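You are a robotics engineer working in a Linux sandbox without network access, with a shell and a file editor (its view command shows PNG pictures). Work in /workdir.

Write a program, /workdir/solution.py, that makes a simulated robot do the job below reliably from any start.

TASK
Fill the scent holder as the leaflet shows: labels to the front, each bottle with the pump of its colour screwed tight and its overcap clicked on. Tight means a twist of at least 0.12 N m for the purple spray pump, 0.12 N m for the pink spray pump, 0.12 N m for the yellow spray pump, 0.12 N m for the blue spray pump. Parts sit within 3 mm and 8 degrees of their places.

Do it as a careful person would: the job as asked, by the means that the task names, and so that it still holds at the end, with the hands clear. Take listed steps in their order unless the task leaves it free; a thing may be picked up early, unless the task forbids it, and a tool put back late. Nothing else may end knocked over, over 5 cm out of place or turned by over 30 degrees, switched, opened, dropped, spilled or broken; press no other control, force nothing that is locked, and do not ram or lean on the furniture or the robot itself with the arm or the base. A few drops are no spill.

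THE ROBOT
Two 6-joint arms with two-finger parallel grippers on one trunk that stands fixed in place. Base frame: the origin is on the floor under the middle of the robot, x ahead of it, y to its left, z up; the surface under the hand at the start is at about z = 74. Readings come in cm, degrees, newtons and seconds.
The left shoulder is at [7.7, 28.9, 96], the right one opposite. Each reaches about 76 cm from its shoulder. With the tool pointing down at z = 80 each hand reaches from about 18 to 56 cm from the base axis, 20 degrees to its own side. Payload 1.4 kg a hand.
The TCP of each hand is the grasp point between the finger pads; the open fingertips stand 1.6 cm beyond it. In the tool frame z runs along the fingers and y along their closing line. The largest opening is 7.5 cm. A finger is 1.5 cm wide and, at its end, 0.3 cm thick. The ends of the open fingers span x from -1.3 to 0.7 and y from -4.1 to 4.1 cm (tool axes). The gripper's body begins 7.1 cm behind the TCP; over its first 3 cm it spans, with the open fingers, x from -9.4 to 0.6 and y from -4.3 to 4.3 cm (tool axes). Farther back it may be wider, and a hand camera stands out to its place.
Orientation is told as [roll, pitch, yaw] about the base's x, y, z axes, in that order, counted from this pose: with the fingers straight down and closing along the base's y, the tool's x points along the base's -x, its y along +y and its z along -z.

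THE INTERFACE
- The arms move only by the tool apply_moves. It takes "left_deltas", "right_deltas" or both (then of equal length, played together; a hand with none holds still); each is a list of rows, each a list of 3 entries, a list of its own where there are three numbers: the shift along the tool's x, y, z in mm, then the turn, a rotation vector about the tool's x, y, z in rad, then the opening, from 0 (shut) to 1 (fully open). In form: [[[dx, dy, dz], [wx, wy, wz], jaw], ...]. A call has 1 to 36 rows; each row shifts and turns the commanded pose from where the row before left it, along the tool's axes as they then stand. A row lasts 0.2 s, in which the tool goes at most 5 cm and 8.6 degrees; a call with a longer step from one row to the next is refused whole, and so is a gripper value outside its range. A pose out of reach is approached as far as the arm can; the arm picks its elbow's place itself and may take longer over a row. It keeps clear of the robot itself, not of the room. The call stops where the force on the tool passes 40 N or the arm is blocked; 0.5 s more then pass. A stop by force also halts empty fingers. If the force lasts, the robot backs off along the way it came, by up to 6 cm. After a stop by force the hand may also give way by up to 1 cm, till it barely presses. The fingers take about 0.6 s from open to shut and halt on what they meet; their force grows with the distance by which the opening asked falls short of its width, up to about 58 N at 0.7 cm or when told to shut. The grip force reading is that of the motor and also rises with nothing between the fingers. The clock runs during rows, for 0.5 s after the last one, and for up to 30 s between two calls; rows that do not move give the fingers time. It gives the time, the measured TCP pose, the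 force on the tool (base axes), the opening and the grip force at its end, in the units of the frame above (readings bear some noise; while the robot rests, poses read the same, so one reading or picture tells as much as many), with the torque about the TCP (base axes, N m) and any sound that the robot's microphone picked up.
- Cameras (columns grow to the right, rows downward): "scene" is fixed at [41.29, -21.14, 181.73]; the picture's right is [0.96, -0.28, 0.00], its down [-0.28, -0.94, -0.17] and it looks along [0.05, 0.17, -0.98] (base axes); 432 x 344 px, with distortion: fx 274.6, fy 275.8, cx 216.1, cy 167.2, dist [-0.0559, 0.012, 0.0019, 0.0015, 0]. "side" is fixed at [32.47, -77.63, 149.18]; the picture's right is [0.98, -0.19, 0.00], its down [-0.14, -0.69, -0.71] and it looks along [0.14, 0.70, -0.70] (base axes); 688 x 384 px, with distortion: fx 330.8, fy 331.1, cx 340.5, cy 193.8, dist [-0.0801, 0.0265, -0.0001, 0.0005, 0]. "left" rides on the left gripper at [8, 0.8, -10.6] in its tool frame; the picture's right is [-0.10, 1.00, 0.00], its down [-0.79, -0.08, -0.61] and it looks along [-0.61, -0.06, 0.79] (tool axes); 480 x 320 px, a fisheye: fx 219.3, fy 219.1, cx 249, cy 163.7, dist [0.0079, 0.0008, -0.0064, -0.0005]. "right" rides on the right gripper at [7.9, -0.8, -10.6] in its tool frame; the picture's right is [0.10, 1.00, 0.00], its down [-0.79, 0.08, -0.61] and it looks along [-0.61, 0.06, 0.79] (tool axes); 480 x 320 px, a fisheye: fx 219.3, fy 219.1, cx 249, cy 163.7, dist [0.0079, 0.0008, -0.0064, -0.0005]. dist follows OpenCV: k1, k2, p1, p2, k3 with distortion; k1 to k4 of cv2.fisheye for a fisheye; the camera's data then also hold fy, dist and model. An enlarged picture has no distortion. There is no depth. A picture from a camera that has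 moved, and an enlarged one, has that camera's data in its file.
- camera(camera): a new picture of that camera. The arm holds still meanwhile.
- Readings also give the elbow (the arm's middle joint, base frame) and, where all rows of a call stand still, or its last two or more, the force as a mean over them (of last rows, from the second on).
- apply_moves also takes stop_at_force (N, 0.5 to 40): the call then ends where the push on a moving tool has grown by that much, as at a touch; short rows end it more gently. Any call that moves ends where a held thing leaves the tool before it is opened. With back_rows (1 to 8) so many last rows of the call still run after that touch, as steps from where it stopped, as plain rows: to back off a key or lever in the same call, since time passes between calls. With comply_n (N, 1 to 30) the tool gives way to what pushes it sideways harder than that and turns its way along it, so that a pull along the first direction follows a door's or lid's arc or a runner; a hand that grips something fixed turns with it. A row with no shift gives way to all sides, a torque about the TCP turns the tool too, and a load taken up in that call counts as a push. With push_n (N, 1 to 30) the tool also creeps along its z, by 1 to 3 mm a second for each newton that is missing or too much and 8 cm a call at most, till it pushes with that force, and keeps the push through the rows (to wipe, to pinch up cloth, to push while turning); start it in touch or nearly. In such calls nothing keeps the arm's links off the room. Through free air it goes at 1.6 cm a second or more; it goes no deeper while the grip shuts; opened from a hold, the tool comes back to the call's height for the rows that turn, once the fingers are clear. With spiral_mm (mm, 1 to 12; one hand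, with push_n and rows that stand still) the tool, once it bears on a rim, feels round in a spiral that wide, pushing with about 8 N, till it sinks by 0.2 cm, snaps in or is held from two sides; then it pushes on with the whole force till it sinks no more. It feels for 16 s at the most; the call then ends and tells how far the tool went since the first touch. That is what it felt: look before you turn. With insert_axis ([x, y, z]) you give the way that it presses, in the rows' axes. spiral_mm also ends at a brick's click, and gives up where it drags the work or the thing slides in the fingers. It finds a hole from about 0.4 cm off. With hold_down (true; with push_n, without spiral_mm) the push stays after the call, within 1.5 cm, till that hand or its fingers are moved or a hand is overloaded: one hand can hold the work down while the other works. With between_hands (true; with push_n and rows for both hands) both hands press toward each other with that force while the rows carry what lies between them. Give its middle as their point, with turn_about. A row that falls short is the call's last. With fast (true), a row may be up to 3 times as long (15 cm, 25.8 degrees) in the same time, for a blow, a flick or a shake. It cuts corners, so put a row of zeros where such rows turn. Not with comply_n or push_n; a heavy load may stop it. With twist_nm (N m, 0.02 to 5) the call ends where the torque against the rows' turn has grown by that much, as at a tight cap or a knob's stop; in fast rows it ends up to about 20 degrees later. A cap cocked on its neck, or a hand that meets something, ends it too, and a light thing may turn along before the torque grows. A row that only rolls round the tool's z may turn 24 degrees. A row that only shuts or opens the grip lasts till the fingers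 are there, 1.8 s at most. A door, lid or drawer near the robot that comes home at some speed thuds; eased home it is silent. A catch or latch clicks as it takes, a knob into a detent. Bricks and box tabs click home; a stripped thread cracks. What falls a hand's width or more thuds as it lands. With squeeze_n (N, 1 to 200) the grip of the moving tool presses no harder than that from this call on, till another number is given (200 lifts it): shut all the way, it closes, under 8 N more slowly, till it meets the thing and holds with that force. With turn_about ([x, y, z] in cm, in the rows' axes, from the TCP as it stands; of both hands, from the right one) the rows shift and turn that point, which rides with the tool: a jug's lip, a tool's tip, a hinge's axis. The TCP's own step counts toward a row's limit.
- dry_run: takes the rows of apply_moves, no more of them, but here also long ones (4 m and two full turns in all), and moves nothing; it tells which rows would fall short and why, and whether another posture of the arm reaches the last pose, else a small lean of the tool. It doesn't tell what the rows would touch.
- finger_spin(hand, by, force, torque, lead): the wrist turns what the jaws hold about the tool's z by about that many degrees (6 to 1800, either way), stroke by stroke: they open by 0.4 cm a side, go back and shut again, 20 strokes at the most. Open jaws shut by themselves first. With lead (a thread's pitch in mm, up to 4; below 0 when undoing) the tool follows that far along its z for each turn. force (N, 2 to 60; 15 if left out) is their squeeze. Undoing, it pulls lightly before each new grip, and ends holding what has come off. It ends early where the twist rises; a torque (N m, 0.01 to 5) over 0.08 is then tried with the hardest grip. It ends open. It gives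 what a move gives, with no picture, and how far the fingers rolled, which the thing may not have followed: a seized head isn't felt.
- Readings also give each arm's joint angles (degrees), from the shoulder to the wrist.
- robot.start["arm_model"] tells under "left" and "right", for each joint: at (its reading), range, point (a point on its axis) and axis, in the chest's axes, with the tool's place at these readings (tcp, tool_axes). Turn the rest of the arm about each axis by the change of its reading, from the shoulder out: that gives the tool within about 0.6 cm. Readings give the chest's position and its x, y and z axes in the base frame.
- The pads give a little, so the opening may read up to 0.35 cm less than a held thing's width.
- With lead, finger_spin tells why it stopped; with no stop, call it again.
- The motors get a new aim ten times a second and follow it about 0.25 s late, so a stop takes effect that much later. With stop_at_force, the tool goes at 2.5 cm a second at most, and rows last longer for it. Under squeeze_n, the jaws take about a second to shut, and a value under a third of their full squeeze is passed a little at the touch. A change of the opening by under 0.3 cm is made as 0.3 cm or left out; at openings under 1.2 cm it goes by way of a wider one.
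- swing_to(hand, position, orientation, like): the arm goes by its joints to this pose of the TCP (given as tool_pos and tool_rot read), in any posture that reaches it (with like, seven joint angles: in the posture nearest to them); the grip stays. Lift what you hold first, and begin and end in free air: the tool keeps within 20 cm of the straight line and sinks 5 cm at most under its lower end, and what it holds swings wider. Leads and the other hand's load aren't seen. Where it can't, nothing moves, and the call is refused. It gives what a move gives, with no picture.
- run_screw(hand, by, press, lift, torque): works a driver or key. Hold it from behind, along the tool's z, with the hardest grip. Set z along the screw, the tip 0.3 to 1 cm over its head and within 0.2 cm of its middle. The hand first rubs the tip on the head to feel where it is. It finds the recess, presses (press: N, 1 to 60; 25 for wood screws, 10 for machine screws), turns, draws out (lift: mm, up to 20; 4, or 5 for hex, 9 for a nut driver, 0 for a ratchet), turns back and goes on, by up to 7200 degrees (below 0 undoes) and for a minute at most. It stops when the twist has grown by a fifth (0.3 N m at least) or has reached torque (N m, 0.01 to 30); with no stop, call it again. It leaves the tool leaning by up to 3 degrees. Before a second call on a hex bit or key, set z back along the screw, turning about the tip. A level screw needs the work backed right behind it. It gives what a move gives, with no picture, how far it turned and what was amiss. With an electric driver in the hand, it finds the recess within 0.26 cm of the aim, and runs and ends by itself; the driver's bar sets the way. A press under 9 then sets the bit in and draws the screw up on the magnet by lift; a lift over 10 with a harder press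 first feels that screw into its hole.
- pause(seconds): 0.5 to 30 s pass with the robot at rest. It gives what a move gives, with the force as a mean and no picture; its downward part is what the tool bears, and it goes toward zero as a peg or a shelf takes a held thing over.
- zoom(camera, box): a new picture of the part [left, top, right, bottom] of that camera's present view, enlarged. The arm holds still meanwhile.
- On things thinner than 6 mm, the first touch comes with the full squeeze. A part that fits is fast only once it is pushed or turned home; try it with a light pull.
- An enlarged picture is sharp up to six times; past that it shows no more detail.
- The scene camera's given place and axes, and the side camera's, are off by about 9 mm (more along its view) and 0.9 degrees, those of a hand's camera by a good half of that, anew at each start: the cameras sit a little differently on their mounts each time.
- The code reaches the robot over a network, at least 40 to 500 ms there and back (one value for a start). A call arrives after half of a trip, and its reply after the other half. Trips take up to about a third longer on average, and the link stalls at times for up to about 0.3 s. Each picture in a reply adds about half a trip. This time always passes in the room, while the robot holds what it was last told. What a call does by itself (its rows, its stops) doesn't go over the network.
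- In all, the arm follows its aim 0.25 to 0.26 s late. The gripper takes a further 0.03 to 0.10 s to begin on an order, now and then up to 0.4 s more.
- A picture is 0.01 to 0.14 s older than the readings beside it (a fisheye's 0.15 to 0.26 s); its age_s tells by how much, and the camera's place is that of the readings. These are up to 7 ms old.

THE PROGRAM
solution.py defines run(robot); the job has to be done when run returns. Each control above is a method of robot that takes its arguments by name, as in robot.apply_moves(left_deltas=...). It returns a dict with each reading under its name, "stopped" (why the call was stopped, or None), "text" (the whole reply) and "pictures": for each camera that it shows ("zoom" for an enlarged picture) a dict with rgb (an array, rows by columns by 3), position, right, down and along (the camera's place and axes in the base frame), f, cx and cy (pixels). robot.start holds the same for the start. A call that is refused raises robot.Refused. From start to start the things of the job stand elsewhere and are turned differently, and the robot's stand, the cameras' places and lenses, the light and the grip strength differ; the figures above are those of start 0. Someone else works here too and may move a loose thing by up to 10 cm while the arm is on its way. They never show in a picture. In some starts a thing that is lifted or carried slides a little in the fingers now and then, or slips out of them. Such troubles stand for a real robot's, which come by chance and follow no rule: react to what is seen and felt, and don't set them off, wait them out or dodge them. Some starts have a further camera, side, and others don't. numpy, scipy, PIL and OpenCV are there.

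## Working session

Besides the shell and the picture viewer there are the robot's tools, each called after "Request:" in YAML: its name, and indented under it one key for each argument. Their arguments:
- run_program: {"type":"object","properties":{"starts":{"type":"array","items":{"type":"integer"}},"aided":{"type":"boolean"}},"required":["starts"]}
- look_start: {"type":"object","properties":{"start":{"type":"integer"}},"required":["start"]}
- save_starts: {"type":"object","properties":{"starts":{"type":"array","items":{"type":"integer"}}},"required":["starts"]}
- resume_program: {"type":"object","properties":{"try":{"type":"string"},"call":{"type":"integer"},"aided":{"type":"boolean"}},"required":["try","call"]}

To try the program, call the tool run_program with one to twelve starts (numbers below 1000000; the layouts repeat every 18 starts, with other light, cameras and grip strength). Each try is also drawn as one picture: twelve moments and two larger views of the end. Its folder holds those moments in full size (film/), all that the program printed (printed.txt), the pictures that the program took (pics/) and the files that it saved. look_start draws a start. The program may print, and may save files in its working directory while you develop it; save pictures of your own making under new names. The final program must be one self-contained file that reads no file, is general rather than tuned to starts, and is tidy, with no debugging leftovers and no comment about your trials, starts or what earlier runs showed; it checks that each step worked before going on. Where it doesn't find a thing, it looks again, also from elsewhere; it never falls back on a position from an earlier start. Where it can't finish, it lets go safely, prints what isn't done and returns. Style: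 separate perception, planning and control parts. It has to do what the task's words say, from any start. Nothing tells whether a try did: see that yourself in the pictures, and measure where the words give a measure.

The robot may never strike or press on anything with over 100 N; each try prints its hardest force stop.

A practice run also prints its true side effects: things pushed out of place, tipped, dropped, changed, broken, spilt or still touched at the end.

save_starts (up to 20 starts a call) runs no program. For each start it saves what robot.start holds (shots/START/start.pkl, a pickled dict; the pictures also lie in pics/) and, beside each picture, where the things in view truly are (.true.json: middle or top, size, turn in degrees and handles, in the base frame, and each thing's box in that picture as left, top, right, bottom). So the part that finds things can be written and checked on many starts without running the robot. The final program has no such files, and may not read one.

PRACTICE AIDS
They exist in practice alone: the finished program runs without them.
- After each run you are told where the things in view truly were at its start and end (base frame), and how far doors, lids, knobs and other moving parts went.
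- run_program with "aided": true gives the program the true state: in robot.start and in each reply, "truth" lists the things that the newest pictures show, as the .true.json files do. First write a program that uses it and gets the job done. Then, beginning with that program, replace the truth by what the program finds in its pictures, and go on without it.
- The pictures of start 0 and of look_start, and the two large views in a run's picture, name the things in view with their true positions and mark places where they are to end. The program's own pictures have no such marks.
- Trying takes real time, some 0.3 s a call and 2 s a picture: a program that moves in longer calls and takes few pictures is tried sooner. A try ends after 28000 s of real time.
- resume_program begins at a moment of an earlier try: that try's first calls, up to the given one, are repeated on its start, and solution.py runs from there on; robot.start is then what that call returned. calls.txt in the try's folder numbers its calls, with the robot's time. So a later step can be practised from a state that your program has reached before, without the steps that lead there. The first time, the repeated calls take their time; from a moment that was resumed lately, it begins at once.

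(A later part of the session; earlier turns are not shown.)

View /workdir/dev/m.png

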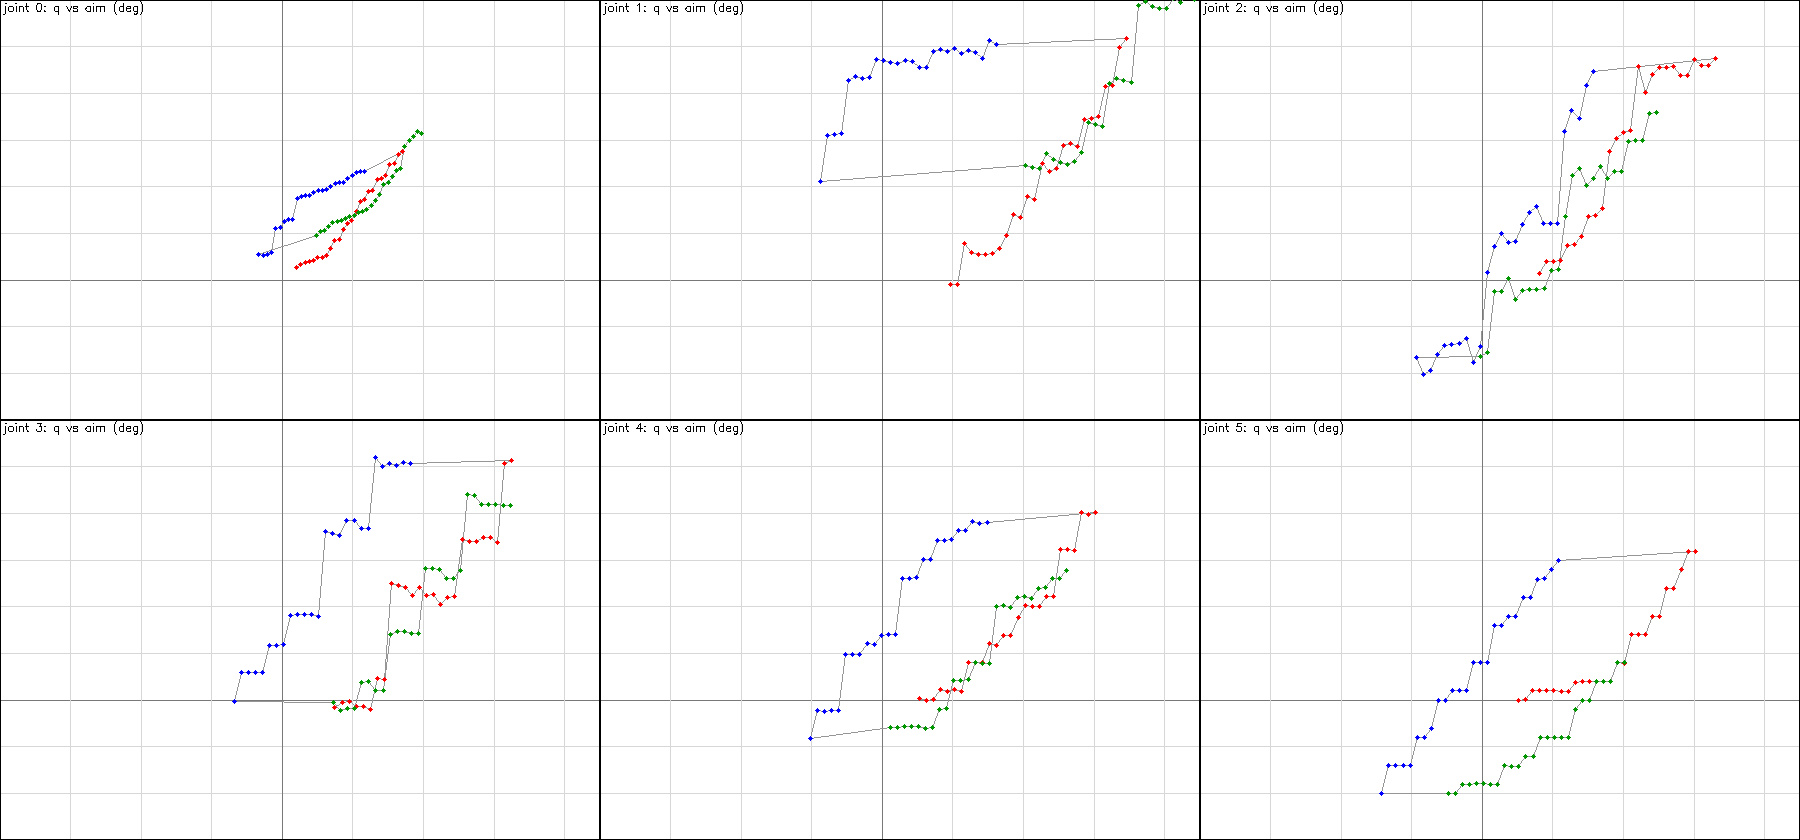

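```bash
cd /workdir/dev; wc -l src/*; cat src/1_*.py
```

```text
  357 src/1_geometry.py
  572 src/2_perception.py
  222 src/3_planning.py
  164 src/4_control.py
  255 src/5_job.py
 1570 total
"""Fill the scent holder: the bottles first, then their pumps, then their overcaps.

Lengths are in cm and angles in degrees, except joint angles and twists (radians).
Poses are 4 x 4 matrices in the base frame.

Parts of the file: geometry, perception, planning, control, and the job itself.
"""
import itertools
from collections import namedtuple
from functools import cached_property, lru_cache

import cv2
import numpy as np
from scipy.ndimage import maximum_filter1d
from scipy.optimize import least_squares
from scipy.spatial import ConvexHull
from scipy.spatial.transform import Rotation

# ======================================================================================
# Geometry
# ======================================================================================

TABLE = 74.0
HANDS = ("left", "right")
COLOURS = ("purple", "pink", "yellow", "blue")
UP = np.array([0.0, 0.0, 1.0])
TOOL_DOWN = np.diag([-1.0, 1.0, -1.0])
FULL_OPENING = 7.5

BOTTLE_HALF, SHOULDER, BOTTLE_HEIGHT, NECK_RADIUS = 2.1, 7.78, 9.8, 0.975
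COLLAR_RADIUS, COLLAR_HEIGHT, PUMP_HEIGHT, TUBE_LENGTH = 1.35, 1.57, 3.97, 6.8
PUMP_SEAT = 8.5
CAP_RADIUS, CAP_HEIGHT = 1.235, 3.0
HOLDER_HALF, HOLDER_HEIGHT, POCKET_FLOOR = (3.6, 14.6), 2.95, 0.8
POCKETS = (10.8, 3.6, -3.6, -10.8)
STAND_HALF, STAND_HEIGHT = (11.0, 2.8), 7.4
STAND_SLOTS = (-8.4, -2.8, 2.8, 8.4)


class Setback(Exception):
    """A step did not go as planned; the scene has to be looked at again."""


def pose(rotation=None, position=(0, 0, 0)):
    out = np.eye(4)
    out[:3, 3] = position
    if rotation is not None:
        out[:3, :3] = rotation
    return out


def shift(x=0.0, y=0.0, z=0.0):
    return pose(None, (x, y, z))


def inverse(T):
    return pose(T[:3, :3].T, -T[:3, :3].T @ T[:3, 3])


def apply(T, points):
    return np.asarray(points, float) @ T[:3, :3].T + T[:3, 3]


def turn(axes, *angles):
    """A pose that only turns, about the named moving axes."""
    return pose(Rotation.from_euler(axes, angles if len(axes) > 1 else angles[0],
                                    degrees=True).as_matrix())


def from_twist(x):
    return pose(Rotation.from_rotvec(x[3:]).as_matrix(), x[:3])


def to_twist(T):
    return np.r_[T[:3, 3], Rotation.from_matrix(T[:3, :3]).as_rotvec()]


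def adjoint(T):
    """Carries a twist given in the frame T over into T's parent frame."""
    rotation = T[:3, :3]
    return np.block([[rotation, np.cross(T[:3, 3], rotation.T).T], [np.zeros((3, 3)), rotation]])


def yaw_of(T):
    return np.degrees(np.arctan2(T[1, 0], T[0, 0]))


def lean_of(T):
    return np.degrees(np.arccos(np.clip(T[2, 2], -1, 1)))


def wrap(angle, period=360.0):
    return (angle + period / 2) % period - period / 2


def distance(A, B):
    return np.linalg.norm(A[:3, 3] - B[:3, 3])


def standing(x, y, yaw=0.0, z=TABLE):
    return shift(x, y, z) @ turn("Z", yaw)


def tool_pose(position, heading, lean):
    """The tool with a level closing line, its fingers leaning toward `heading`."""
    return shift(*position) @ turn("ZY", heading, -lean) @ pose(TOOL_DOWN)


class Solid:
    """A convex piece of a thing. With `facing` it is a flat mark seen from one side."""

    def __init__(self, points, paint, facing=None):
        self.points = np.asarray(points, float)
        self.paint = paint
        self.facing = None if facing is None else np.array(facing, float)
        self.middle = self.points.mean(0)
        self.radius = np.linalg.norm(self.points - self.middle, axis=1).max()

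    @cached_property
    def planes(self):
        if len(self.points) <= 12:
            return np.unique(ConvexHull(self.points).equations.round(4), axis=0)
        normals = np.vstack([lathe((1, 0), steps=16), UP, -UP])
        return np.c_[normals, -(self.points @ normals.T).max(0)]

    def gap(self, points):
        """How far these points lie outside the solid, at the least."""
        return (points @ self.planes[:, :3].T + self.planes[:, 3]).max(-1)

    def entry(self, eye, points, margin=0.0):
        """How far along each sight line (1 at its point) the solid begins; inf if missed."""
        start = self.planes[:, :3] @ eye + self.planes[:, 3] - margin
        slope = (points - eye) @ self.planes[:, :3].T
        t = -start / np.where(slope == 0, 1e-12, slope)
        near = np.where(slope < 0, t, -np.inf).max(1)
        far = np.where(slope >= 0, t, np.inf).min(1)
        return np.where((near < far) & (far > 0), near, np.inf)


def lathe(*profile, steps=32):
    a = np.arange(steps) * 2 * np.pi / steps
    return np.vstack([np.c_[r * np.cos(a), r * np.sin(a), np.full(steps, z)] for r, z in profile])


def rounded_square(half_x, half_y, radius, z):
    a = np.linspace(0, np.pi / 2, 4)
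    return np.vstack([np.c_[sx * (half_x - radius + radius * np.cos(a)),
                            sy * (half_y - radius + radius * np.sin(a)), np.full(4, z)]
                      for sx in (-1, 1) for sy in (-1, 1)])


def corners(xs, ys, zs):
    return np.array(list(itertools.product(xs, ys, zs)), float)


@lru_cache(None)
def bottle_shape(colour, label=False):
    r = 0.5
    body = [rounded_square(*[BOTTLE_HALF - r + r * np.sin(a)] * 2, r * np.sin(a) + 1e-3, z)
            for a in np.linspace(0, np.pi / 2, 4)
            for z in (r - r * np.cos(a), SHOULDER - r + r * np.cos(a))]
    shape = [Solid(np.vstack(body), colour),
             Solid(lathe((NECK_RADIUS, SHOULDER), (NECK_RADIUS, BOTTLE_HEIGHT)), colour),
             Solid(lathe((0.68, BOTTLE_HEIGHT)), "hole", UP)]
    if label:
        shape.append(Solid(corners((-1.605, 1.605), [-BOTTLE_HALF - 0.02], (2.98, 6.8)), "white",
                           (0, -1, 0)))
    return tuple(shape)


@lru_cache(None)
def pump_shape(colour, tube=False):
    shape = [Solid(lathe((COLLAR_RADIUS, 0), (COLLAR_RADIUS, COLLAR_HEIGHT - 0.1),
                         (COLLAR_RADIUS - 0.1, COLLAR_HEIGHT)), colour),
             Solid(lathe((0.92, COLLAR_HEIGHT), (0.92, 2.33), steps=16), None),
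             Solid(lathe((0.7, 2.78), (0.7, PUMP_HEIGHT - 0.08), (0.62, PUMP_HEIGHT)), "any")]
    if tube:
        shape += [Solid(lathe((0.55, 0), (0.55, -0.6), (0.3, -1.5), steps=16), None),
                  Solid(lathe((0.2, 0), (0.2, -TUBE_LENGTH), steps=16), "any")]
    return tuple(shape)


@lru_cache(None)
def cap_shape(colour):
    top = (CAP_RADIUS - 0.105, CAP_HEIGHT)
    return (Solid(lathe((CAP_RADIUS, 0), (CAP_RADIUS, CAP_HEIGHT - 0.1), top), colour),
            Solid(lathe(top), "any", UP))


@lru_cache(None)
def holder_shape(plates=()):
    shape = [Solid(np.vstack([rounded_square(*np.subtract(HOLDER_HALF, inset), 0.42, z)
                              for inset, z in ((0.07, 0), (0, 0.15), (0, HOLDER_HEIGHT))]), "wood")]
    shape += [Solid(corners((-2.22, 2.22), (y - 2.22, y + 2.22), [HOLDER_HEIGHT]), "hole", UP)
              for y in POCKETS]
    shape += [Solid(corners([-HOLDER_HALF[0]], (y - 2.9, y + 2.9), (0.475, 2.48)), colour,
                    (-1, 0, 0)) for y, colour in zip(POCKETS, plates)]
    return tuple(shape)


@lru_cache(None)
def stand_shape():
    return (Solid(np.vstack([rounded_square(*STAND_HALF, 0.25, z) for z in (0, STAND_HEIGHT)]),
                  "wood"),)


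@lru_cache(None)
def leaflet_shape():
    board = np.vstack([corners([0], (-21, 21), [0]), corners([14.8], (-21, 21), [26.4])])
    return (Solid(np.vstack([board, board + [0.3, 0, 0]]), "print"),
            Solid(np.vstack([board + [0.5, 0, 0], corners([19.3], (-21, 21), [0])]), None))


def squeezed(shape, direction, ratio):
    """The shape as it gives way between the fingers."""
    squeeze = np.eye(3) - (1 - ratio) * np.outer(direction, direction)
    return tuple(Solid(solid.points @ squeeze, solid.paint, solid.facing) for solid in shape)


# Sections of one finger in the tool frame: z, x from and to, y from and to beyond the pad.
FINGER = ((1.6, -0.57, 0.6, 0.01, 0.31), (-0.55, -2.3, 0.6, 0.03, 0.62),
          (-4.0, -5.6, 0.6, 0.29, 1.97), (-5.6, -8.0, 0.6, 0.3, 2.7))


@lru_cache(64)
def finger_shape(opening, sections=len(FINGER)):
    shape = []
    for side in (1, -1):
        cuts = [corners((x0, x1), side * (opening / 2 + np.array([y0, y1])), [z])
                for z, x0, x1, y0, y1 in FINGER[:sections]]
        shape += [Solid(np.vstack(pair), "dark") for pair in zip(cuts, cuts[1:])]
    return tuple(shape)


class Chain:
    """The joints of one arm as the motors read them."""

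    MOVING = [0, 1, 3, 4, 5, 6]

    def __init__(self, start, hand):
        model = start["arm_model"][hand]
        chest = pose(np.array(start["chest axes"]).T, start["chest position"])
        self.at = np.radians(np.array(model["at"])[self.MOVING])
        self.limits = np.radians(np.array(model["range"])[self.MOVING]).T
        axes = np.array(model["axis"])[self.MOVING] @ chest[:3, :3].T
        self.axes = axes / np.linalg.norm(axes, axis=1, keepdims=True)
        self.points = apply(chest, np.array(model["point"])[self.MOVING])
        tool = chest @ pose(np.array(model["tool_axes"]).T, model["tcp"])
        self.tool = pose(Rotation.from_matrix(tool[:3, :3]).as_matrix(), tool[:3, 3])
        along = (self.points[4] - self.points[5]) @ self.axes[5]
        self.wrist = self.points[5] + along * self.axes[5]

    def spin(self, joint, angles):
        return Rotation.from_rotvec(np.outer(angles, self.axes[joint])).as_matrix()

    def forward(self, q):
        """Tool poses, joint points and joint axes for rows of joint angles."""
        q = np.atleast_2d(q)
        frame = np.tile(np.eye(4), (len(q), 1, 1))
        points, axes = [], []
        for j, point in enumerate(self.points):
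            points.append(frame[:, :3, :3] @ point + frame[:, :3, 3])
            axes.append(frame[:, :3, :3] @ self.axes[j])
            step = np.tile(np.eye(4), (len(q), 1, 1))
            step[:, :3, :3] = self.spin(j, q[:, j] - self.at[j])
            step[:, :3, 3] = point - step[:, :3, :3] @ point
            frame = frame @ step
        return frame @ self.tool, np.stack(points, 1), np.stack(axes, 1)

    def jacobian(self, q, point):
        """Speed of `point` (cm) and of the tool's turning for each joint."""
        _, points, axes = self.forward(q)
        return np.vstack([np.cross(axes[0], point - points[0]).T, axes[0].T])

    def angle(self, joint, start, end):
        axis = self.axes[joint]
        return np.arctan2(np.cross(start, end) @ axis,
                          (start * end).sum(-1) - (start @ axis) * (end @ axis))

    def inverse(self, poses):
        """Joint angles with the elbow up for rows of poses; nan where out of reach."""
        poses = np.reshape(poses, (-1, 4, 4))
        p, across = self.points, self.axes[1]
        motion = poses @ inverse(self.tool)
        wrist = motion[:, :3, :3] @ self.wrist + motion[:, :3, 3]
        base = self.angle(0, self.wrist - p[0], wrist - p[0])
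        undo = self.spin(0, -base)
        wrist = p[0] + np.einsum("nij,nj->ni", undo, wrist - p[0])
        rest = undo @ motion[:, :3, :3]
        roll_axis = rest @ self.axes[5]
        sense = np.sign(np.cross(self.axes[4], self.axes[5]) @ across)
        swing = sense * (np.arcsin(np.clip(roll_axis @ across, -1, 1))
                         - np.arcsin(self.axes[5] @ across))
        pitch = self.angle(1, self.spin(4, swing) @ self.axes[5], roll_axis)
        rest = self.spin(4, -swing) @ self.spin(1, -pitch) @ rest
        roll = self.angle(5, across, rest @ across)
        goal = wrist - self.spin(1, pitch) @ (self.wrist - p[3]) - p[1]
        upper, fore = p[2] - p[1], p[3] - p[2]
        upper, fore, goal = (v - np.multiply.outer(v @ across, across) for v in (upper, fore, goal))
        cosine = (((goal ** 2).sum(1) - upper @ upper - fore @ fore)
                  / (2 * np.linalg.norm(upper) * np.linalg.norm(fore)))
        elbow = np.arccos(np.clip(cosine, -1, 1)) - self.angle(2, upper, fore)
        shoulder = self.angle(1, upper + self.spin(2, elbow) @ fore, goal)
        q = self.at + np.c_[base, shoulder, elbow, pitch - shoulder - elbow, swing, roll]
        middle = self.limits.mean(0)
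        q = middle + wrap(q - middle, 2 * np.pi)
        q[np.abs(cosine) > 1] = np.nan
        return q


class ArmModel:
    """Where hand and camera truly are: the chain, with joint offsets, sag and camera mount."""

    SPREAD = np.r_[np.radians([1, 1.5, 1.5, 3, 3, 3]), np.radians([0.8, 0.8, 0.8]), [0.4] * 3,
                   [0.5] * 3, np.radians([0.5] * 3)]

    def __init__(self, start, hand):
        self.chain = Chain(start, hand)
        self.errors = np.zeros(len(self.SPREAD))
        self.given_mount = inverse(read_pose(start, hand)) @ camera_pose(start["pictures"][hand])

    def true_joints(self, q):
        tool, points, _ = self.chain.forward(q)
        lever = np.linalg.norm(tool[:, None, :2, 3] - points[:, 1:4, :2], axis=2)
        true = np.atleast_2d(q) + self.errors[:6]
        true[:, 1:4] += self.errors[6:9] * (lever - [45, 28, 12]) / 25
        return true

    def tools(self, q):
        return shift(*self.errors[9:12]) @ self.chain.forward(self.true_joints(q))[0]

    def tool(self, q):
        return self.tools(q)[0]

    @property
    def mount(self):
        return self.given_mount @ from_twist(self.errors[12:])

    def joints(self, poses):
        """Motor angles that truly bring the tool to these poses; nan where out of reach."""
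        true = self.chain.inverse(shift(*-self.errors[9:12]) @ poses)
        q = np.nan_to_num(true)
        for _ in range(3):
            q = q - (self.true_joints(q) - np.nan_to_num(true))
        return np.where(np.isnan(true), np.nan, q)


def read_pose(reading, hand):
    rotation = Rotation.from_euler("xyz", reading[hand + "_tool_rot"], degrees=True).as_matrix()
    return pose(rotation @ TOOL_DOWN, reading[hand + "_tool_pos"])


def camera_pose(data):
    axes = np.array([data["right"], data["down"], data["along"]], float).T
    return pose(Rotation.from_matrix(axes).as_matrix(), data["position"])
```

```bash
cd /workdir/dev; cat src/2_*.py
```

```text
# ======================================================================================
# Perception
# ======================================================================================

TABLE_COLOUR = np.array([0.66, 0.64, 0.54])
# Hue, its tolerance and the least saturation of each paint.
PAINTS = {"purple": (272, 28, 0.16), "pink": (345, 20, 0.18), "yellow": (48.5, 9, 0.38),
          "blue": (211, 9, 0.42), "wood": (27, 14, 0.32)}

Body = namedtuple("Body", "shape pose")
Edge = namedtuple("Edge", "points pixels normals paint gloss")
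Fit = namedtuple("Fit", "pose score frame information")
Sighting = namedtuple("Sighting", "camera joints of_holder seen frame weight")


def ramp(value, width):
    return np.clip(0.5 + value / width, 0, 1)


class Picture:
    """A white-balanced picture without distortion, with the pose of its camera."""

    def __init__(self, rgb, focal, centre, camera, joints=None):
        self.rgb = cv2.GaussianBlur(np.float32(rgb), (0, 0), 0.7)
        self.focal, self.centre = focal, np.array(centre)
        self.camera, self.joints = camera, joints
        self.size = np.array(rgb.shape[1::-1])
        self.masks = {}

    @property
    def eye(self):
        return self.camera[:3, 3]

    @cached_property
    def hsv(self):
        return cv2.split(cv2.cvtColor(cv2.GaussianBlur(self.rgb, (0, 0), 0.8), cv2.COLOR_RGB2HSV))

    def local(self, points):
        return (points - self.eye) @ self.camera[:3, :3]

    def pixels(self, points):
        local = self.local(points)
        return self.centre + self.focal * local[..., :2] / np.maximum(local[..., 2:], 0.5)

    def holds(self, pixels, margin=1):
        return ((pixels > margin) & (pixels < self.size - 1 - margin)).all(-1)

    def read(self, image, pixels):
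        x, y = np.moveaxis(np.clip(pixels + 0.5, 0, self.size - 1).astype(int), -1, 0)
        return image[y, x]

    def mask(self, paint):
        """How much each pixel looks like this paint, from 0 to 1."""
        if paint not in self.masks:
            hue, saturation, value = self.hsv
            if paint in PAINTS:
                middle, width, least = PAINTS[paint]
                mask = (ramp(width - abs(wrap(hue - middle)), 0.6 * width)
                        * ramp(saturation - least, 0.14) * ramp(value - 0.07, 0.05))
            elif paint == "white":
                mask = ramp(0.17 - saturation, 0.1) * ramp(value - 0.3, 0.1)
            elif paint == "dark":
                mask = ramp(0.3 - value, 0.1) * ramp(0.3 - saturation, 0.15)
            else:
                detail = abs(value - cv2.GaussianBlur(value, (0, 0), 3)) / (value + 0.05)
                mask = (ramp(cv2.blur(np.minimum(detail, 0.1), (15, 15)) - 0.012, 0.016)
                        * ramp(0.25 - saturation, 0.15) * ramp(value - 0.3, 0.1))
                mask = cv2.dilate(mask, np.ones((25, 25)))
                mask = cv2.dilate(cv2.erode(mask, np.ones((91, 91))), np.ones((51, 51)))
            self.masks[paint] = np.float32(mask)
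        return self.masks[paint]


def in_line(eye, points, bodies):
    """The solids, with their poses, that lie near a sight line to these points."""
    lines = (points - eye) / np.linalg.norm(points - eye, axis=1, keepdims=True)
    for body in bodies:
        for solid in body.shape:
            toward = apply(body.pose, solid.middle) - eye
            aside = toward @ toward - (lines @ toward).max(initial=0) ** 2
            if solid.facing is None and aside < (solid.radius + 0.6) ** 2:
                yield solid, body.pose


def hidden(eye, points, bodies, margin=0.1):
    """Which of these points lie behind one of the bodies."""
    out = np.zeros(len(points), bool)
    for solid, T in in_line(eye, points, bodies):
        back = inverse(T)
        out |= solid.entry(apply(back, eye), apply(back, points), margin) < 0.995
    return out


class Cameras:
    """Takes pictures, and gives each the camera's calibrated pose."""

    def __init__(self, robot, calibration):
        self.robot, self.calibration = robot, calibration
        self.lenses = robot.start["pictures"]
        self.gains = {name: self.white_balance(name) for name in self.lenses}

    def size(self, name):
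        return np.array(self.lenses[name]["rgb"].shape[1::-1])

    def lens_pixels(self, name, camera, points):
        """Where points fall in the camera's own, distorted picture."""
        lens, local = self.lenses[name], apply(inverse(camera), points)
        k = lens["dist"]
        radius = np.hypot(local[:, 0], local[:, 1]) + 1e-9
        angle = np.arctan2(radius, local[:, 2])
        if lens["model"] == "fisheye":
            bent = angle * np.polyval([*k[::-1], 1], np.minimum(angle, 1.3) ** 2)
        else:
            slope = np.tan(np.minimum(angle, 1.1))
            bent = slope * (1 + k[0] * slope ** 2 + k[1] * slope ** 4)
        return [lens["cx"], lens["cy"]] + local[:, :2] * (lens["f"] * bent / radius)[:, None]

    def white_balance(self, name):
        lens = self.lenses[name]
        table = corners(np.arange(28, 62), np.arange(-50, 50), [TABLE])
        pixels = self.lens_pixels(name, camera_pose(lens), table).round().astype(int)
        x, y = pixels[((pixels > 0) & (pixels < self.size(name))).all(1)].T
        colours = lens["rgb"][y, x].astype(float)
        bright = colours[colours.sum(1) >= np.percentile(colours.sum(1), 45)]
        return TABLE_COLOUR / np.median(bright, 0)

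    def zoom(self, name, low, high):
        box = [float(v) for v in (*low, *high)]
        data = self.robot.zoom(camera=name, box=box)["pictures"]["zoom"]
        joints = None
        if name in HANDS:
            model = self.calibration.models[name]
            joints = model.chain.inverse(camera_pose(data) @ inverse(model.given_mount))[0]
        return Picture(data["rgb"] * self.gains[name], data["f"], (data["cx"], data["cy"]),
                       self.calibration.camera(name, joints), joints)

    def close_up(self, name, camera, points):
        """An enlarged picture of these points, or of as many as are in view."""
        size = self.size(name)
        pixels = np.clip(self.lens_pixels(name, camera, points), 0, size)
        aspect = size.min() if name in HANDS else size
        span = np.clip((np.ptp(pixels, axis=0) + 8) / aspect, 0.25 if name in HANDS else 0.17, 1)
        span = span.max() * aspect
        low = np.clip((pixels.min(0) + pixels.max(0) - span) / 2, 0, size - span)
        return self.zoom(name, low, low + span)

    def overview(self, name):
        """A wide picture; that of a fixed camera is pieced together from enlarged ones."""
        size = self.size(name)
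        if name in HANDS:
            low = (size - size.min()) / 2
            return self.zoom(name, low, size - low)
        focal, centre, span = 3 * self.lenses[name]["f"], 1.5 * size, size * 0.355
        canvas = np.zeros((*(3 * size[::-1]), 3), np.float32)
        for place in itertools.product((0, 0.5, 1), repeat=2):
            low = place * (size - span)
            tile = self.zoom(name, low, low + span)
            scale = focal / tile.focal
            warp = np.c_[scale * np.eye(2), centre - scale * tile.centre]
            cv2.warpAffine(tile.rgb, warp, canvas.shape[1::-1], canvas,
                           borderMode=cv2.BORDER_TRANSPARENT)
        return Picture(canvas, focal, centre, tile.camera)


def silhouette(picture, points, spacing, margin):
    """Points along the outline of a convex solid, with the outward normals in the picture."""
    depth = picture.local(points)[:, 2]
    pixels = picture.pixels(points)
    first = cv2.convexHull(np.float32(pixels), returnPoints=False).ravel()
    second = np.roll(first, -1)
    sides = pixels[second] - pixels[first]
    lengths = np.linalg.norm(sides, axis=1) + 1e-9
    ends = np.r_[0, np.cumsum(lengths)]
    steps = np.arange(spacing / 2, ends[-1], max(spacing, ends[-1] / 1500))
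    side = np.searchsorted(ends, steps) - 1
    part = (steps - ends[side]) / lengths[side]
    a, b = first[side], second[side]
    near, far = np.maximum(depth[a], 0.5), np.maximum(depth[b], 0.5)
    part = (part * near / (part * near + (1 - part) * far))[:, None]
    normals = sides[side, ::-1] * [1, -1] / lengths[side, None]
    normals *= np.sign(((pixels[a] - pixels[first].mean(0)) * normals).sum())
    found = points[a] * (1 - part) + points[b] * part
    keep = picture.holds(picture.pixels(found), margin) & (np.minimum(near, far) > 1)
    return found[keep], normals[keep]


def visible_edges(picture, body, others, spacing=5, margin=4):
    """The parts of the body's outlines that should show in the picture."""
    edges, eye = [], apply(inverse(body.pose), picture.eye)
    for solid in body.shape:
        toward = eye - solid.middle
        flat = solid.facing is not None
        if solid.paint is None or flat and toward @ solid.facing < 0.15 * np.linalg.norm(toward):
            continue
        points, normals = silhouette(picture, apply(body.pose, solid.points), spacing, margin)
        pixel_size = picture.local(points)[:, 2:] / picture.focal
        outward = 3 * pixel_size * normals @ picture.camera[:3, :2].T
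        keep = np.ones(len(points), bool)
        own = Body([other for other in body.shape if other is not solid], body.pose)
        for other, T in in_line(picture.eye, points, [own, *others]):
            back = inverse(T)
            start, is_own = apply(back, picture.eye), T is body.pose
            if flat and is_own:
                keep &= other.entry(start, apply(back, points), -0.05) > 0.995
                continue
            outside, inside = (other.entry(start, apply(back, points + sign * outward),
                                           0.0 if is_own else 0.1) for sign in (1, -1))
            keep &= inside > 0.995
            keep &= outside == np.inf if other.paint == solid.paint else is_own | (outside > 0.99)
        if keep.any():
            gloss = 0.2 / pixel_size.mean() if solid.paint in COLOURS and not flat else 0
            edges.append(Edge(apply(inverse(body.pose), points[keep]),
                              picture.pixels(points[keep]), normals[keep], solid.paint, gloss))
    return edges


def find_edge(picture, edge, reach):
    """Searches across an expected edge: the offsets in pixels, and how sure each is."""
    fine = 2 if reach <= 6 else 1
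    across = np.arange(-reach - 13, reach + 6.01, 1 / fine)
    places = np.float32(edge.pixels[:, None] + edge.normals[:, None] * across[None, :, None])
    along = np.float32(edge.normals[:, None, ::-1] * [1, -1])

    def profile(image):
        return sum(cv2.remap(image, places + step * along, None, cv2.INTER_LINEAR,
                             borderMode=cv2.BORDER_REPLICATE) for step in (-1.2, 0, 1.2)) / 3

    def beside(values, sign):
        return sum(np.roll(values, -sign * step * fine, 1) for step in (2, 3, 4)) / 3

    colours = profile(picture.rgb)
    change = np.roll(colours, -fine, 1) - np.roll(colours, fine, 1)
    strength = np.linalg.norm(change, axis=2)
    if edge.paint == "hole":
        inner, outer = beside(colours.sum(2), -1), beside(colours.sum(2), 1)
        strength = np.maximum(change.sum(2), 0) / 1.7
        weight = np.clip(4 * (outer - inner) / (outer + 0.05), 0, 1)
    elif edge.paint in ("any", "print"):
        weight = np.ones_like(strength)
    else:
        paint = profile(picture.mask(edge.paint))
        inner, band = beside(paint, -1), int(min(edge.gloss, 8) * fine)
        if band > 1:
            inner = 0.4 * inner + 0.6 * maximum_filter1d(inner, band, 1, origin=(band - 1) // 2)
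        weight = np.clip(1.3 * inner, 0, 1) * (1 - 0.85 * beside(paint, 1))
    peak = (strength >= np.roll(strength, 1, 1)) & (strength >= np.roll(strength, -1, 1))
    merit = (np.sqrt(strength) * weight * peak * (abs(across) <= reach)
             * np.exp(-0.5 * (across / (1.2 * reach)) ** 2))
    rows, best = np.arange(len(merit)), np.clip(merit.argmax(1), 1, len(across) - 2)
    before, top, after = (strength[rows, best + step] for step in (-1, 0, 1))
    between = np.clip(0.5 * (before - after) / (before - 2 * top + after - 1e-9), -0.5, 0.5)
    sure = ramp(top - 0.035, 0.04) * ramp(weight[rows, best] - 0.4, 0.5) * (merit[rows, best] > 0)
    return across[best] + between / fine, sure


def fit(picture, body, spread, others=(), reach=0.5, frame=None):
    """Moves a body so that its outlines meet the picture's edges.

    `spread` tells how far it may be off (cm and degrees) in `frame`, by default the base's
    axes at its middle. `reach` (cm) is how far edges are first looked for.
    """
    middle = apply(body.pose, body.shape[0].middle)
    frame = shift(*middle) if frame is None else frame
    anchor = inverse(frame) @ body.pose
    prior = np.diag(np.r_[spread[:3], np.radians(spread[3:])] ** -2.0)
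    first = np.clip(reach * picture.focal / np.linalg.norm(middle - picture.eye), 4, 48)
    x, T = np.zeros(6), body.pose
    for pixels in [first / 2 ** k for k in range(4) if first / 2 ** k > 3.5] + [3, 3]:
        edges = visible_edges(picture, Body(body.shape, T), others)
        if sum(len(edge.points) for edge in edges) < 8:
            return Fit(body.pose, 0.0, frame, np.zeros((6, 6)))
        offsets, sure = np.hstack([find_edge(picture, edge, round(pixels)) for edge in edges])
        points, seen, normals = (np.vstack([edge[k] for edge in edges]) for k in range(3))
        seen = seen + normals * offsets[:, None]
        for step in range(4):
            placed = apply(T, points)
            local = picture.local(placed)
            misses = ((seen - picture.pixels(placed)) * normals).sum(1)
            scale = max(0.7, pixels / (2 + 2 * step))
            weights = sure / (1 + (misses / scale) ** 2) ** 2 / (6 * scale ** 2)
            slope = np.c_[normals, -(normals * local[:, :2]).sum(1) / local[:, 2]]
            slope = slope * picture.focal / local[:, 2:] @ picture.camera[:3, :3].T @ frame[:3, :3]
            jacobian = np.c_[slope, np.cross(apply(inverse(frame), placed) - x[:3], slope)]
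            information = jacobian.T @ (jacobian * weights[:, None])
            x += np.linalg.solve(information + prior, jacobian.T @ (weights * misses) - prior @ x)
            T = frame @ from_twist(x) @ anchor
    score = np.mean(np.minimum(2 * sure, 1) * (abs(misses) < 1.8))
    return Fit(T, score, frame, information)


def screen(picture, paint, bodies):
    """For each pixel, the depth beyond which it tells nothing about a thing of this paint."""
    out = np.full(picture.rgb.shape[:2], np.inf, np.float32)
    layers = []
    for body in bodies:
        for solid in body.shape:
            points = apply(body.pose, solid.points)
            depths = picture.local(points)[:, 2]
            if depths.min() > 1 and (solid.facing is None or solid.paint == paint):
                layers.append((0.0 if solid.paint == paint else float(depths.max()), points))
    for depth, points in sorted(layers, key=lambda layer: -layer[0]):
        cv2.fillConvexPoly(out, cv2.convexHull(np.int32(picture.pixels(points))), depth)
    return out


def coverage(picture, shape, poses, others=()):
    """For each pose: how well the shape's paint fills its outline and ends there."""
    solid = shape[0]
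    middles = poses[:, :3, :3] @ solid.middle + poses[:, :3, 3]
    depths = picture.local(middles)[:, 2]
    scores = np.zeros(len(poses))
    if not (depths > 3).any():
        return scores
    depth = np.median(depths[depths > 3])
    marks = min(3.4, 0.75 * solid.radius) * picture.focal / depth
    band = np.clip(0.1 * solid.radius, 0.3, 1.2) * picture.focal / depth
    mask = picture.mask(solid.paint)
    unmarked = cv2.morphologyEx(mask, cv2.MORPH_CLOSE, np.ones([int(min(marks, 240)) | 1] * 2))
    near_paint = picture.read(cv2.blur(unmarked, (15, 15)), picture.pixels(middles)) > 0.1
    chosen = np.nonzero(near_paint & (depths > 3))[0]
    chosen = chosen[~hidden(picture.eye, middles[chosen], others, -0.5)]
    limit = screen(picture, solid.paint, others)

    # Poses that are turned alike and lie close together share one outline.
    keys = np.c_[poses[chosen, :3, :2].reshape(-1, 6) * 30, middles[chosen] * 6 / depth].round()
    groups = np.unique(keys, axis=0, return_inverse=True)[1].ravel()
    for group in np.unique(groups):
        members = chosen[groups == group]
        typical = Body(shape, poses[members[len(members) // 2]])
        edges = [edge for edge in visible_edges(picture, typical, (), max(1.5 * band, 3), -400)
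                 if edge.paint == solid.paint]
        if not edges:
            continue
        normals = band * np.vstack([edge.normals for edge in edges])
        points = np.vstack([edge.points for edge in edges])
        rim = picture.pixels(points @ poses[members, :3, :3].transpose(0, 2, 1)
                             + poses[members, None, :3, 3])

        def mean(image, pixels):
            shown = picture.holds(pixels) & (picture.read(limit, pixels) > depths[members, None])
            return (picture.read(image, pixels) * shown).sum(1) / (shown.sum(1) + 1e-6), shown.mean(1)

        filled, shown = np.mean([mean(unmarked, rim - k * normals) for k in (0.5, 1, 2)], 0)
        spilled = np.mean([mean(mask, rim + k * normals)[0] for k in (0.4, 1)], 0)
        scores[members] = (filled - spilled) * ramp(shown - 0.35, 0.4)
    return scores


def search(picture, shape, poses, spread, others=(), tries=5):
    """The best fit that begins at one of these poses; its score is 0 if there is none."""
    scores = coverage(picture, shape, poses, others)
    middles = poses[:, :3, :3] @ shape[0].middle + poses[:, :3, 3]
    reach = np.clip(0.1 * shape[0].radius, 0.4, 1.5)
    best = Fit(None, 0.0, None, None)
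    for _ in range(tries):
        if best.score > 0.85 or scores.max(initial=0) < max(0.15, best.score - 0.15):
            break
        k = scores.argmax()
        found = fit(picture, Body(shape, poses[k]), spread, others, reach)
        best = max(best, found._replace(score=found.score ** 0.6 * scores[k] ** 0.4),
                   key=lambda result: result.score)
        alike = np.einsum("nij,ij->n", poses[:, :3, :3], poses[k, :3, :3]) > 2.93
        scores[alike & (np.linalg.norm(middles - middles[k], axis=1) < 1.2 * reach)] = 0
    return best


def grid(xs, ys, yaws=(0,), rest=np.eye(4)):
    """Poses on the table: a thing resting in this way at every place and yaw."""
    turned = np.array([standing(0, 0, yaw) @ rest for yaw in yaws])
    places = corners(xs, ys, [0])
    poses = np.repeat(turned, len(places), 0)
    poses[:, :3, 3] += np.tile(places, (len(turned), 1))
    return poses


def around(T, leeway, yaws=(0,)):
    """Poses near T at the same height, also turned about its own axis."""
    steps = np.linspace(-leeway, leeway, 19)
    poses = np.repeat([T @ turn("Z", yaw) for yaw in yaws], len(steps) ** 2, 0)
    poses[:, :3, 3] += np.tile(corners(steps, steps, [0]), (len(yaws), 1))
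    return poses


def paint_share(picture, points, paint, others):
    """How much these points show the paint, and the share of them that is in sight."""
    pixels = picture.pixels(points)
    shown = picture.holds(pixels) & ~hidden(picture.eye, points, others)
    share = picture.read(picture.mask(paint), pixels[shown]).mean() if shown.any() else 0.0
    return share, shown.mean()


def label_evidence(picture, colour, T, others):
    """For the bottle's four faces, the label's first: above 0 speaks for a label there."""
    evidence = np.zeros(4)
    for k in range(4):
        face = T @ turn("Z", 90 * k) @ shift(y=-BOTTLE_HALF)
        toward = picture.eye - apply(face, (0, 0, 4.5))
        facing = -face[:3, 1] @ toward / np.linalg.norm(toward)
        across = np.linspace(-1.2, 1.2, 7)
        middle = apply(face, corners(across, [0], np.linspace(3.1, 4.9, 7)))
        plain, shown = paint_share(picture, middle, colour, others)
        strips = [paint_share(picture, apply(face, corners(across, [0], heights)), colour, others)
                  for heights in ((2.0, 2.4), (7.0, 7.2))]
        border = min((share for share, seen in strips if seen > 0.4), default=0.0)
        trust = ramp(facing - 0.3, 0.3) * ramp(shown - 0.45, 0.4)
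        evidence[k] = trust * (8 * np.clip(border - plain - 0.2, 0, 0.7) - 5 * ramp(plain - 0.7, 0.3))
    return evidence


def read_plates(picture, holder, others):
    """How much each name plate of the holder shows each colour."""
    shares = np.zeros((len(POCKETS), len(COLOURS)))
    for row, y in zip(shares, POCKETS):
        plate = corners([-HOLDER_HALF[0] - 0.2], y + np.linspace(-2.6, 2.6, 14), (0.6, 1.4, 2.2))
        row[:] = [np.prod(paint_share(picture, apply(holder, plate), colour, others))
                  for colour in COLOURS]
    return shares


class Calibration:
    """Finds the errors of arms and cameras, and the holder's pose, from sightings of both."""

    FIXED_SPREAD = np.r_[0.7, 0.7, 1.2, np.radians([0.7] * 3)]
    ARM_NOISE = np.diag(np.r_[[0.05] * 3, np.radians([0.1] * 3)] ** 2)

    def __init__(self, start):
        self.models = {hand: ArmModel(start, hand) for hand in HANDS}
        self.given = {name: camera_pose(data) for name, data in start["pictures"].items()
                      if name not in HANDS}
        self.errors = {name: np.zeros(6) for name in self.given}
        self.holder = None
        self.sightings = []

    def camera(self, name, joints=None):
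        if name in HANDS:
            return self.models[name].tool(joints) @ self.models[name].mount
        return self.given[name] @ from_twist(self.errors[name])

    def add(self, name, picture, found, of_holder=True):
        """Notes a fit of the holder, or else of the camera's own fingers."""
        back = inverse(picture.camera)
        frame = back @ found.frame
        noise = adjoint(inverse(frame)) @ self.ARM_NOISE @ adjoint(inverse(frame)).T
        spread = 4 * np.linalg.inv(found.information + 1e-3 * np.eye(6))
        weight = np.linalg.cholesky(np.linalg.inv(spread + noise * of_holder)).T
        self.sightings.append(
            Sighting(name, picture.joints, of_holder, back @ found.pose, frame, weight))

    def sighting_cameras(self):
        cameras = {name: itertools.repeat(self.camera(name)) for name in self.given}
        for hand, model in self.models.items():
            joints = [sight.joints for sight in self.sightings if sight.camera == hand]
            cameras[hand] = iter(model.tools(joints) @ model.mount if joints else ())
        return [next(cameras[sight.camera]) for sight in self.sightings]

    def solve(self):
        first = np.r_[self.holder[:2, 3], yaw_of(self.holder)]
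        parts = [self.models[hand].errors for hand in HANDS] + list(self.errors.values())
        spreads = np.hstack([ArmModel.SPREAD] * 2 + [self.FIXED_SPREAD] * len(self.errors))
        ends = np.cumsum([len(part) for part in parts])

        def misses(x):
            for part, values in zip(parts, np.split(x[3:] * spreads, ends)):
                part[:] = values
            self.holder = standing(*x[:3])
            out = [x[3:]]
            for sight, camera in zip(self.sightings, self.sighting_cameras()):
                expected = (inverse(camera) @ self.holder if sight.of_holder
                            else inverse(self.models[sight.camera].mount))
                miss = sight.weight @ to_twist(
                    inverse(sight.frame) @ expected @ inverse(sight.seen) @ sight.frame)
                out.append(miss / (1 + miss @ miss / 25) ** 0.25)
            return np.hstack(out)

        start = np.r_[first, np.hstack(parts) / spreads]
        misses(least_squares(misses, start, max_nfev=8, xtol=1e-4).x)


class Thing:
    """A thing on the table. Its pose is None as long as it is not found."""

    def __init__(self, kind, colour=None):
        self.kind, self.colour = kind, colour
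        self.pose = None
        self.done = False
        self.label_odds = np.zeros(4)

    def __str__(self):
        return f"{self.colour} {self.kind}" if self.colour else self.kind

    @property
    def shape(self):
        if self.kind == "bottle":
            return bottle_shape(self.colour, self.label_known)
        if self.colour:
            return {"pump": pump_shape, "cap": cap_shape}[self.kind](self.colour)
        return {"holder": holder_shape, "leaflet": leaflet_shape, "stand": stand_shape}[self.kind]()

    @property
    def middle(self):
        return apply(self.pose, self.shape[0].middle)

    @property
    def label_known(self):
        return bool(self.label_odds[0] - self.label_odds[1:].max() > 3)

    def note_label(self, picture, others):
        """Weighs what the picture shows, and turns the pose to the likeliest label face."""
        odds = self.label_odds + label_evidence(picture, self.colour, self.pose, others)
        best = int(odds.argmax())
        self.label_odds = np.roll(np.clip(odds, -8, 8), -best)
        self.pose = self.pose @ turn("Z", 90 * best)


class Scene:
    """All things of the job, and where each belongs."""

    ON_TABLE = (2, 2, 0.1, 0.3, 0.3, 15)
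    NEAR_BY = (2, 2, 0.4, 0.7, 0.7, 15)
    FOUND = 0.25

    def __init__(self):
        self.holder, self.leaflet, self.stand = Thing("holder"), Thing("leaflet"), Thing("stand")
        self.bottles, self.pumps, self.caps = (
            {colour: Thing(kind, colour) for colour in COLOURS} for kind in ("bottle", "pump", "cap"))
        self.things = [self.holder, self.leaflet, self.stand, *self.bottles.values(),
                       *self.pumps.values(), *self.caps.values()]
        self.order = None

    def bodies(self, *but):
        return [Body(thing.shape, thing.pose) for thing in self.things
                if thing.pose is not None and thing not in but]

    def goal(self, thing):
        """Where the thing ends, as far as the things under it tell."""
        if thing.kind == "bottle":
            pocket = shift(0, POCKETS[self.order.index(thing.colour)], POCKET_FLOOR)
            return self.holder.pose @ pocket @ turn("Z", -90)
        if thing.kind == "pump":
            return self.bottles[thing.colour].pose @ shift(z=PUMP_SEAT)
        return self.pumps[thing.colour].pose @ shift(z=COLLAR_HEIGHT)

    def possible_poses(self, thing):
        """Every pose in which the thing may be found."""
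        if thing is self.holder:
            return grid(np.arange(34, 64.0), np.arange(-22, 22.0), np.arange(-16, 17, 4))
        if thing is self.leaflet:
            return grid(np.arange(52, 86, 1.5), np.arange(-36, 36, 2), np.arange(-40, 41, 5))
        if thing is self.stand:
            return grid(np.arange(28, 78.0), np.arange(-62, 30.0), np.arange(0, 180, 8))
        if thing.kind == "pump":
            if self.stand.pose is None:
                return np.zeros((0, 4, 4))
            return self.stand.pose @ grid(np.arange(-10.4, 10.5, 0.4), (-0.4, 0, 0.4),
                                          rest=shift(z=STAND_HEIGHT - TABLE))
        if thing.kind == "bottle":
            return grid(np.arange(24, 82, 0.7), np.arange(-62, 62, 0.7), np.arange(0, 90, 18))
        return grid(np.arange(24, 82, 0.5), np.arange(-62, 62, 0.5))

    def survey(self, picture, hands=()):
        """Searches the picture for all things that are not found yet."""
        for thing in self.things:
            if thing.pose is None:
                found = search(picture, thing.shape, self.possible_poses(thing), self.ON_TABLE,
                               [*self.bodies(), *hands])
                if found.score > self.FOUND:
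                    thing.pose = found.pose

    def missing(self):
        return [thing for thing in self.things if thing.pose is None]
```

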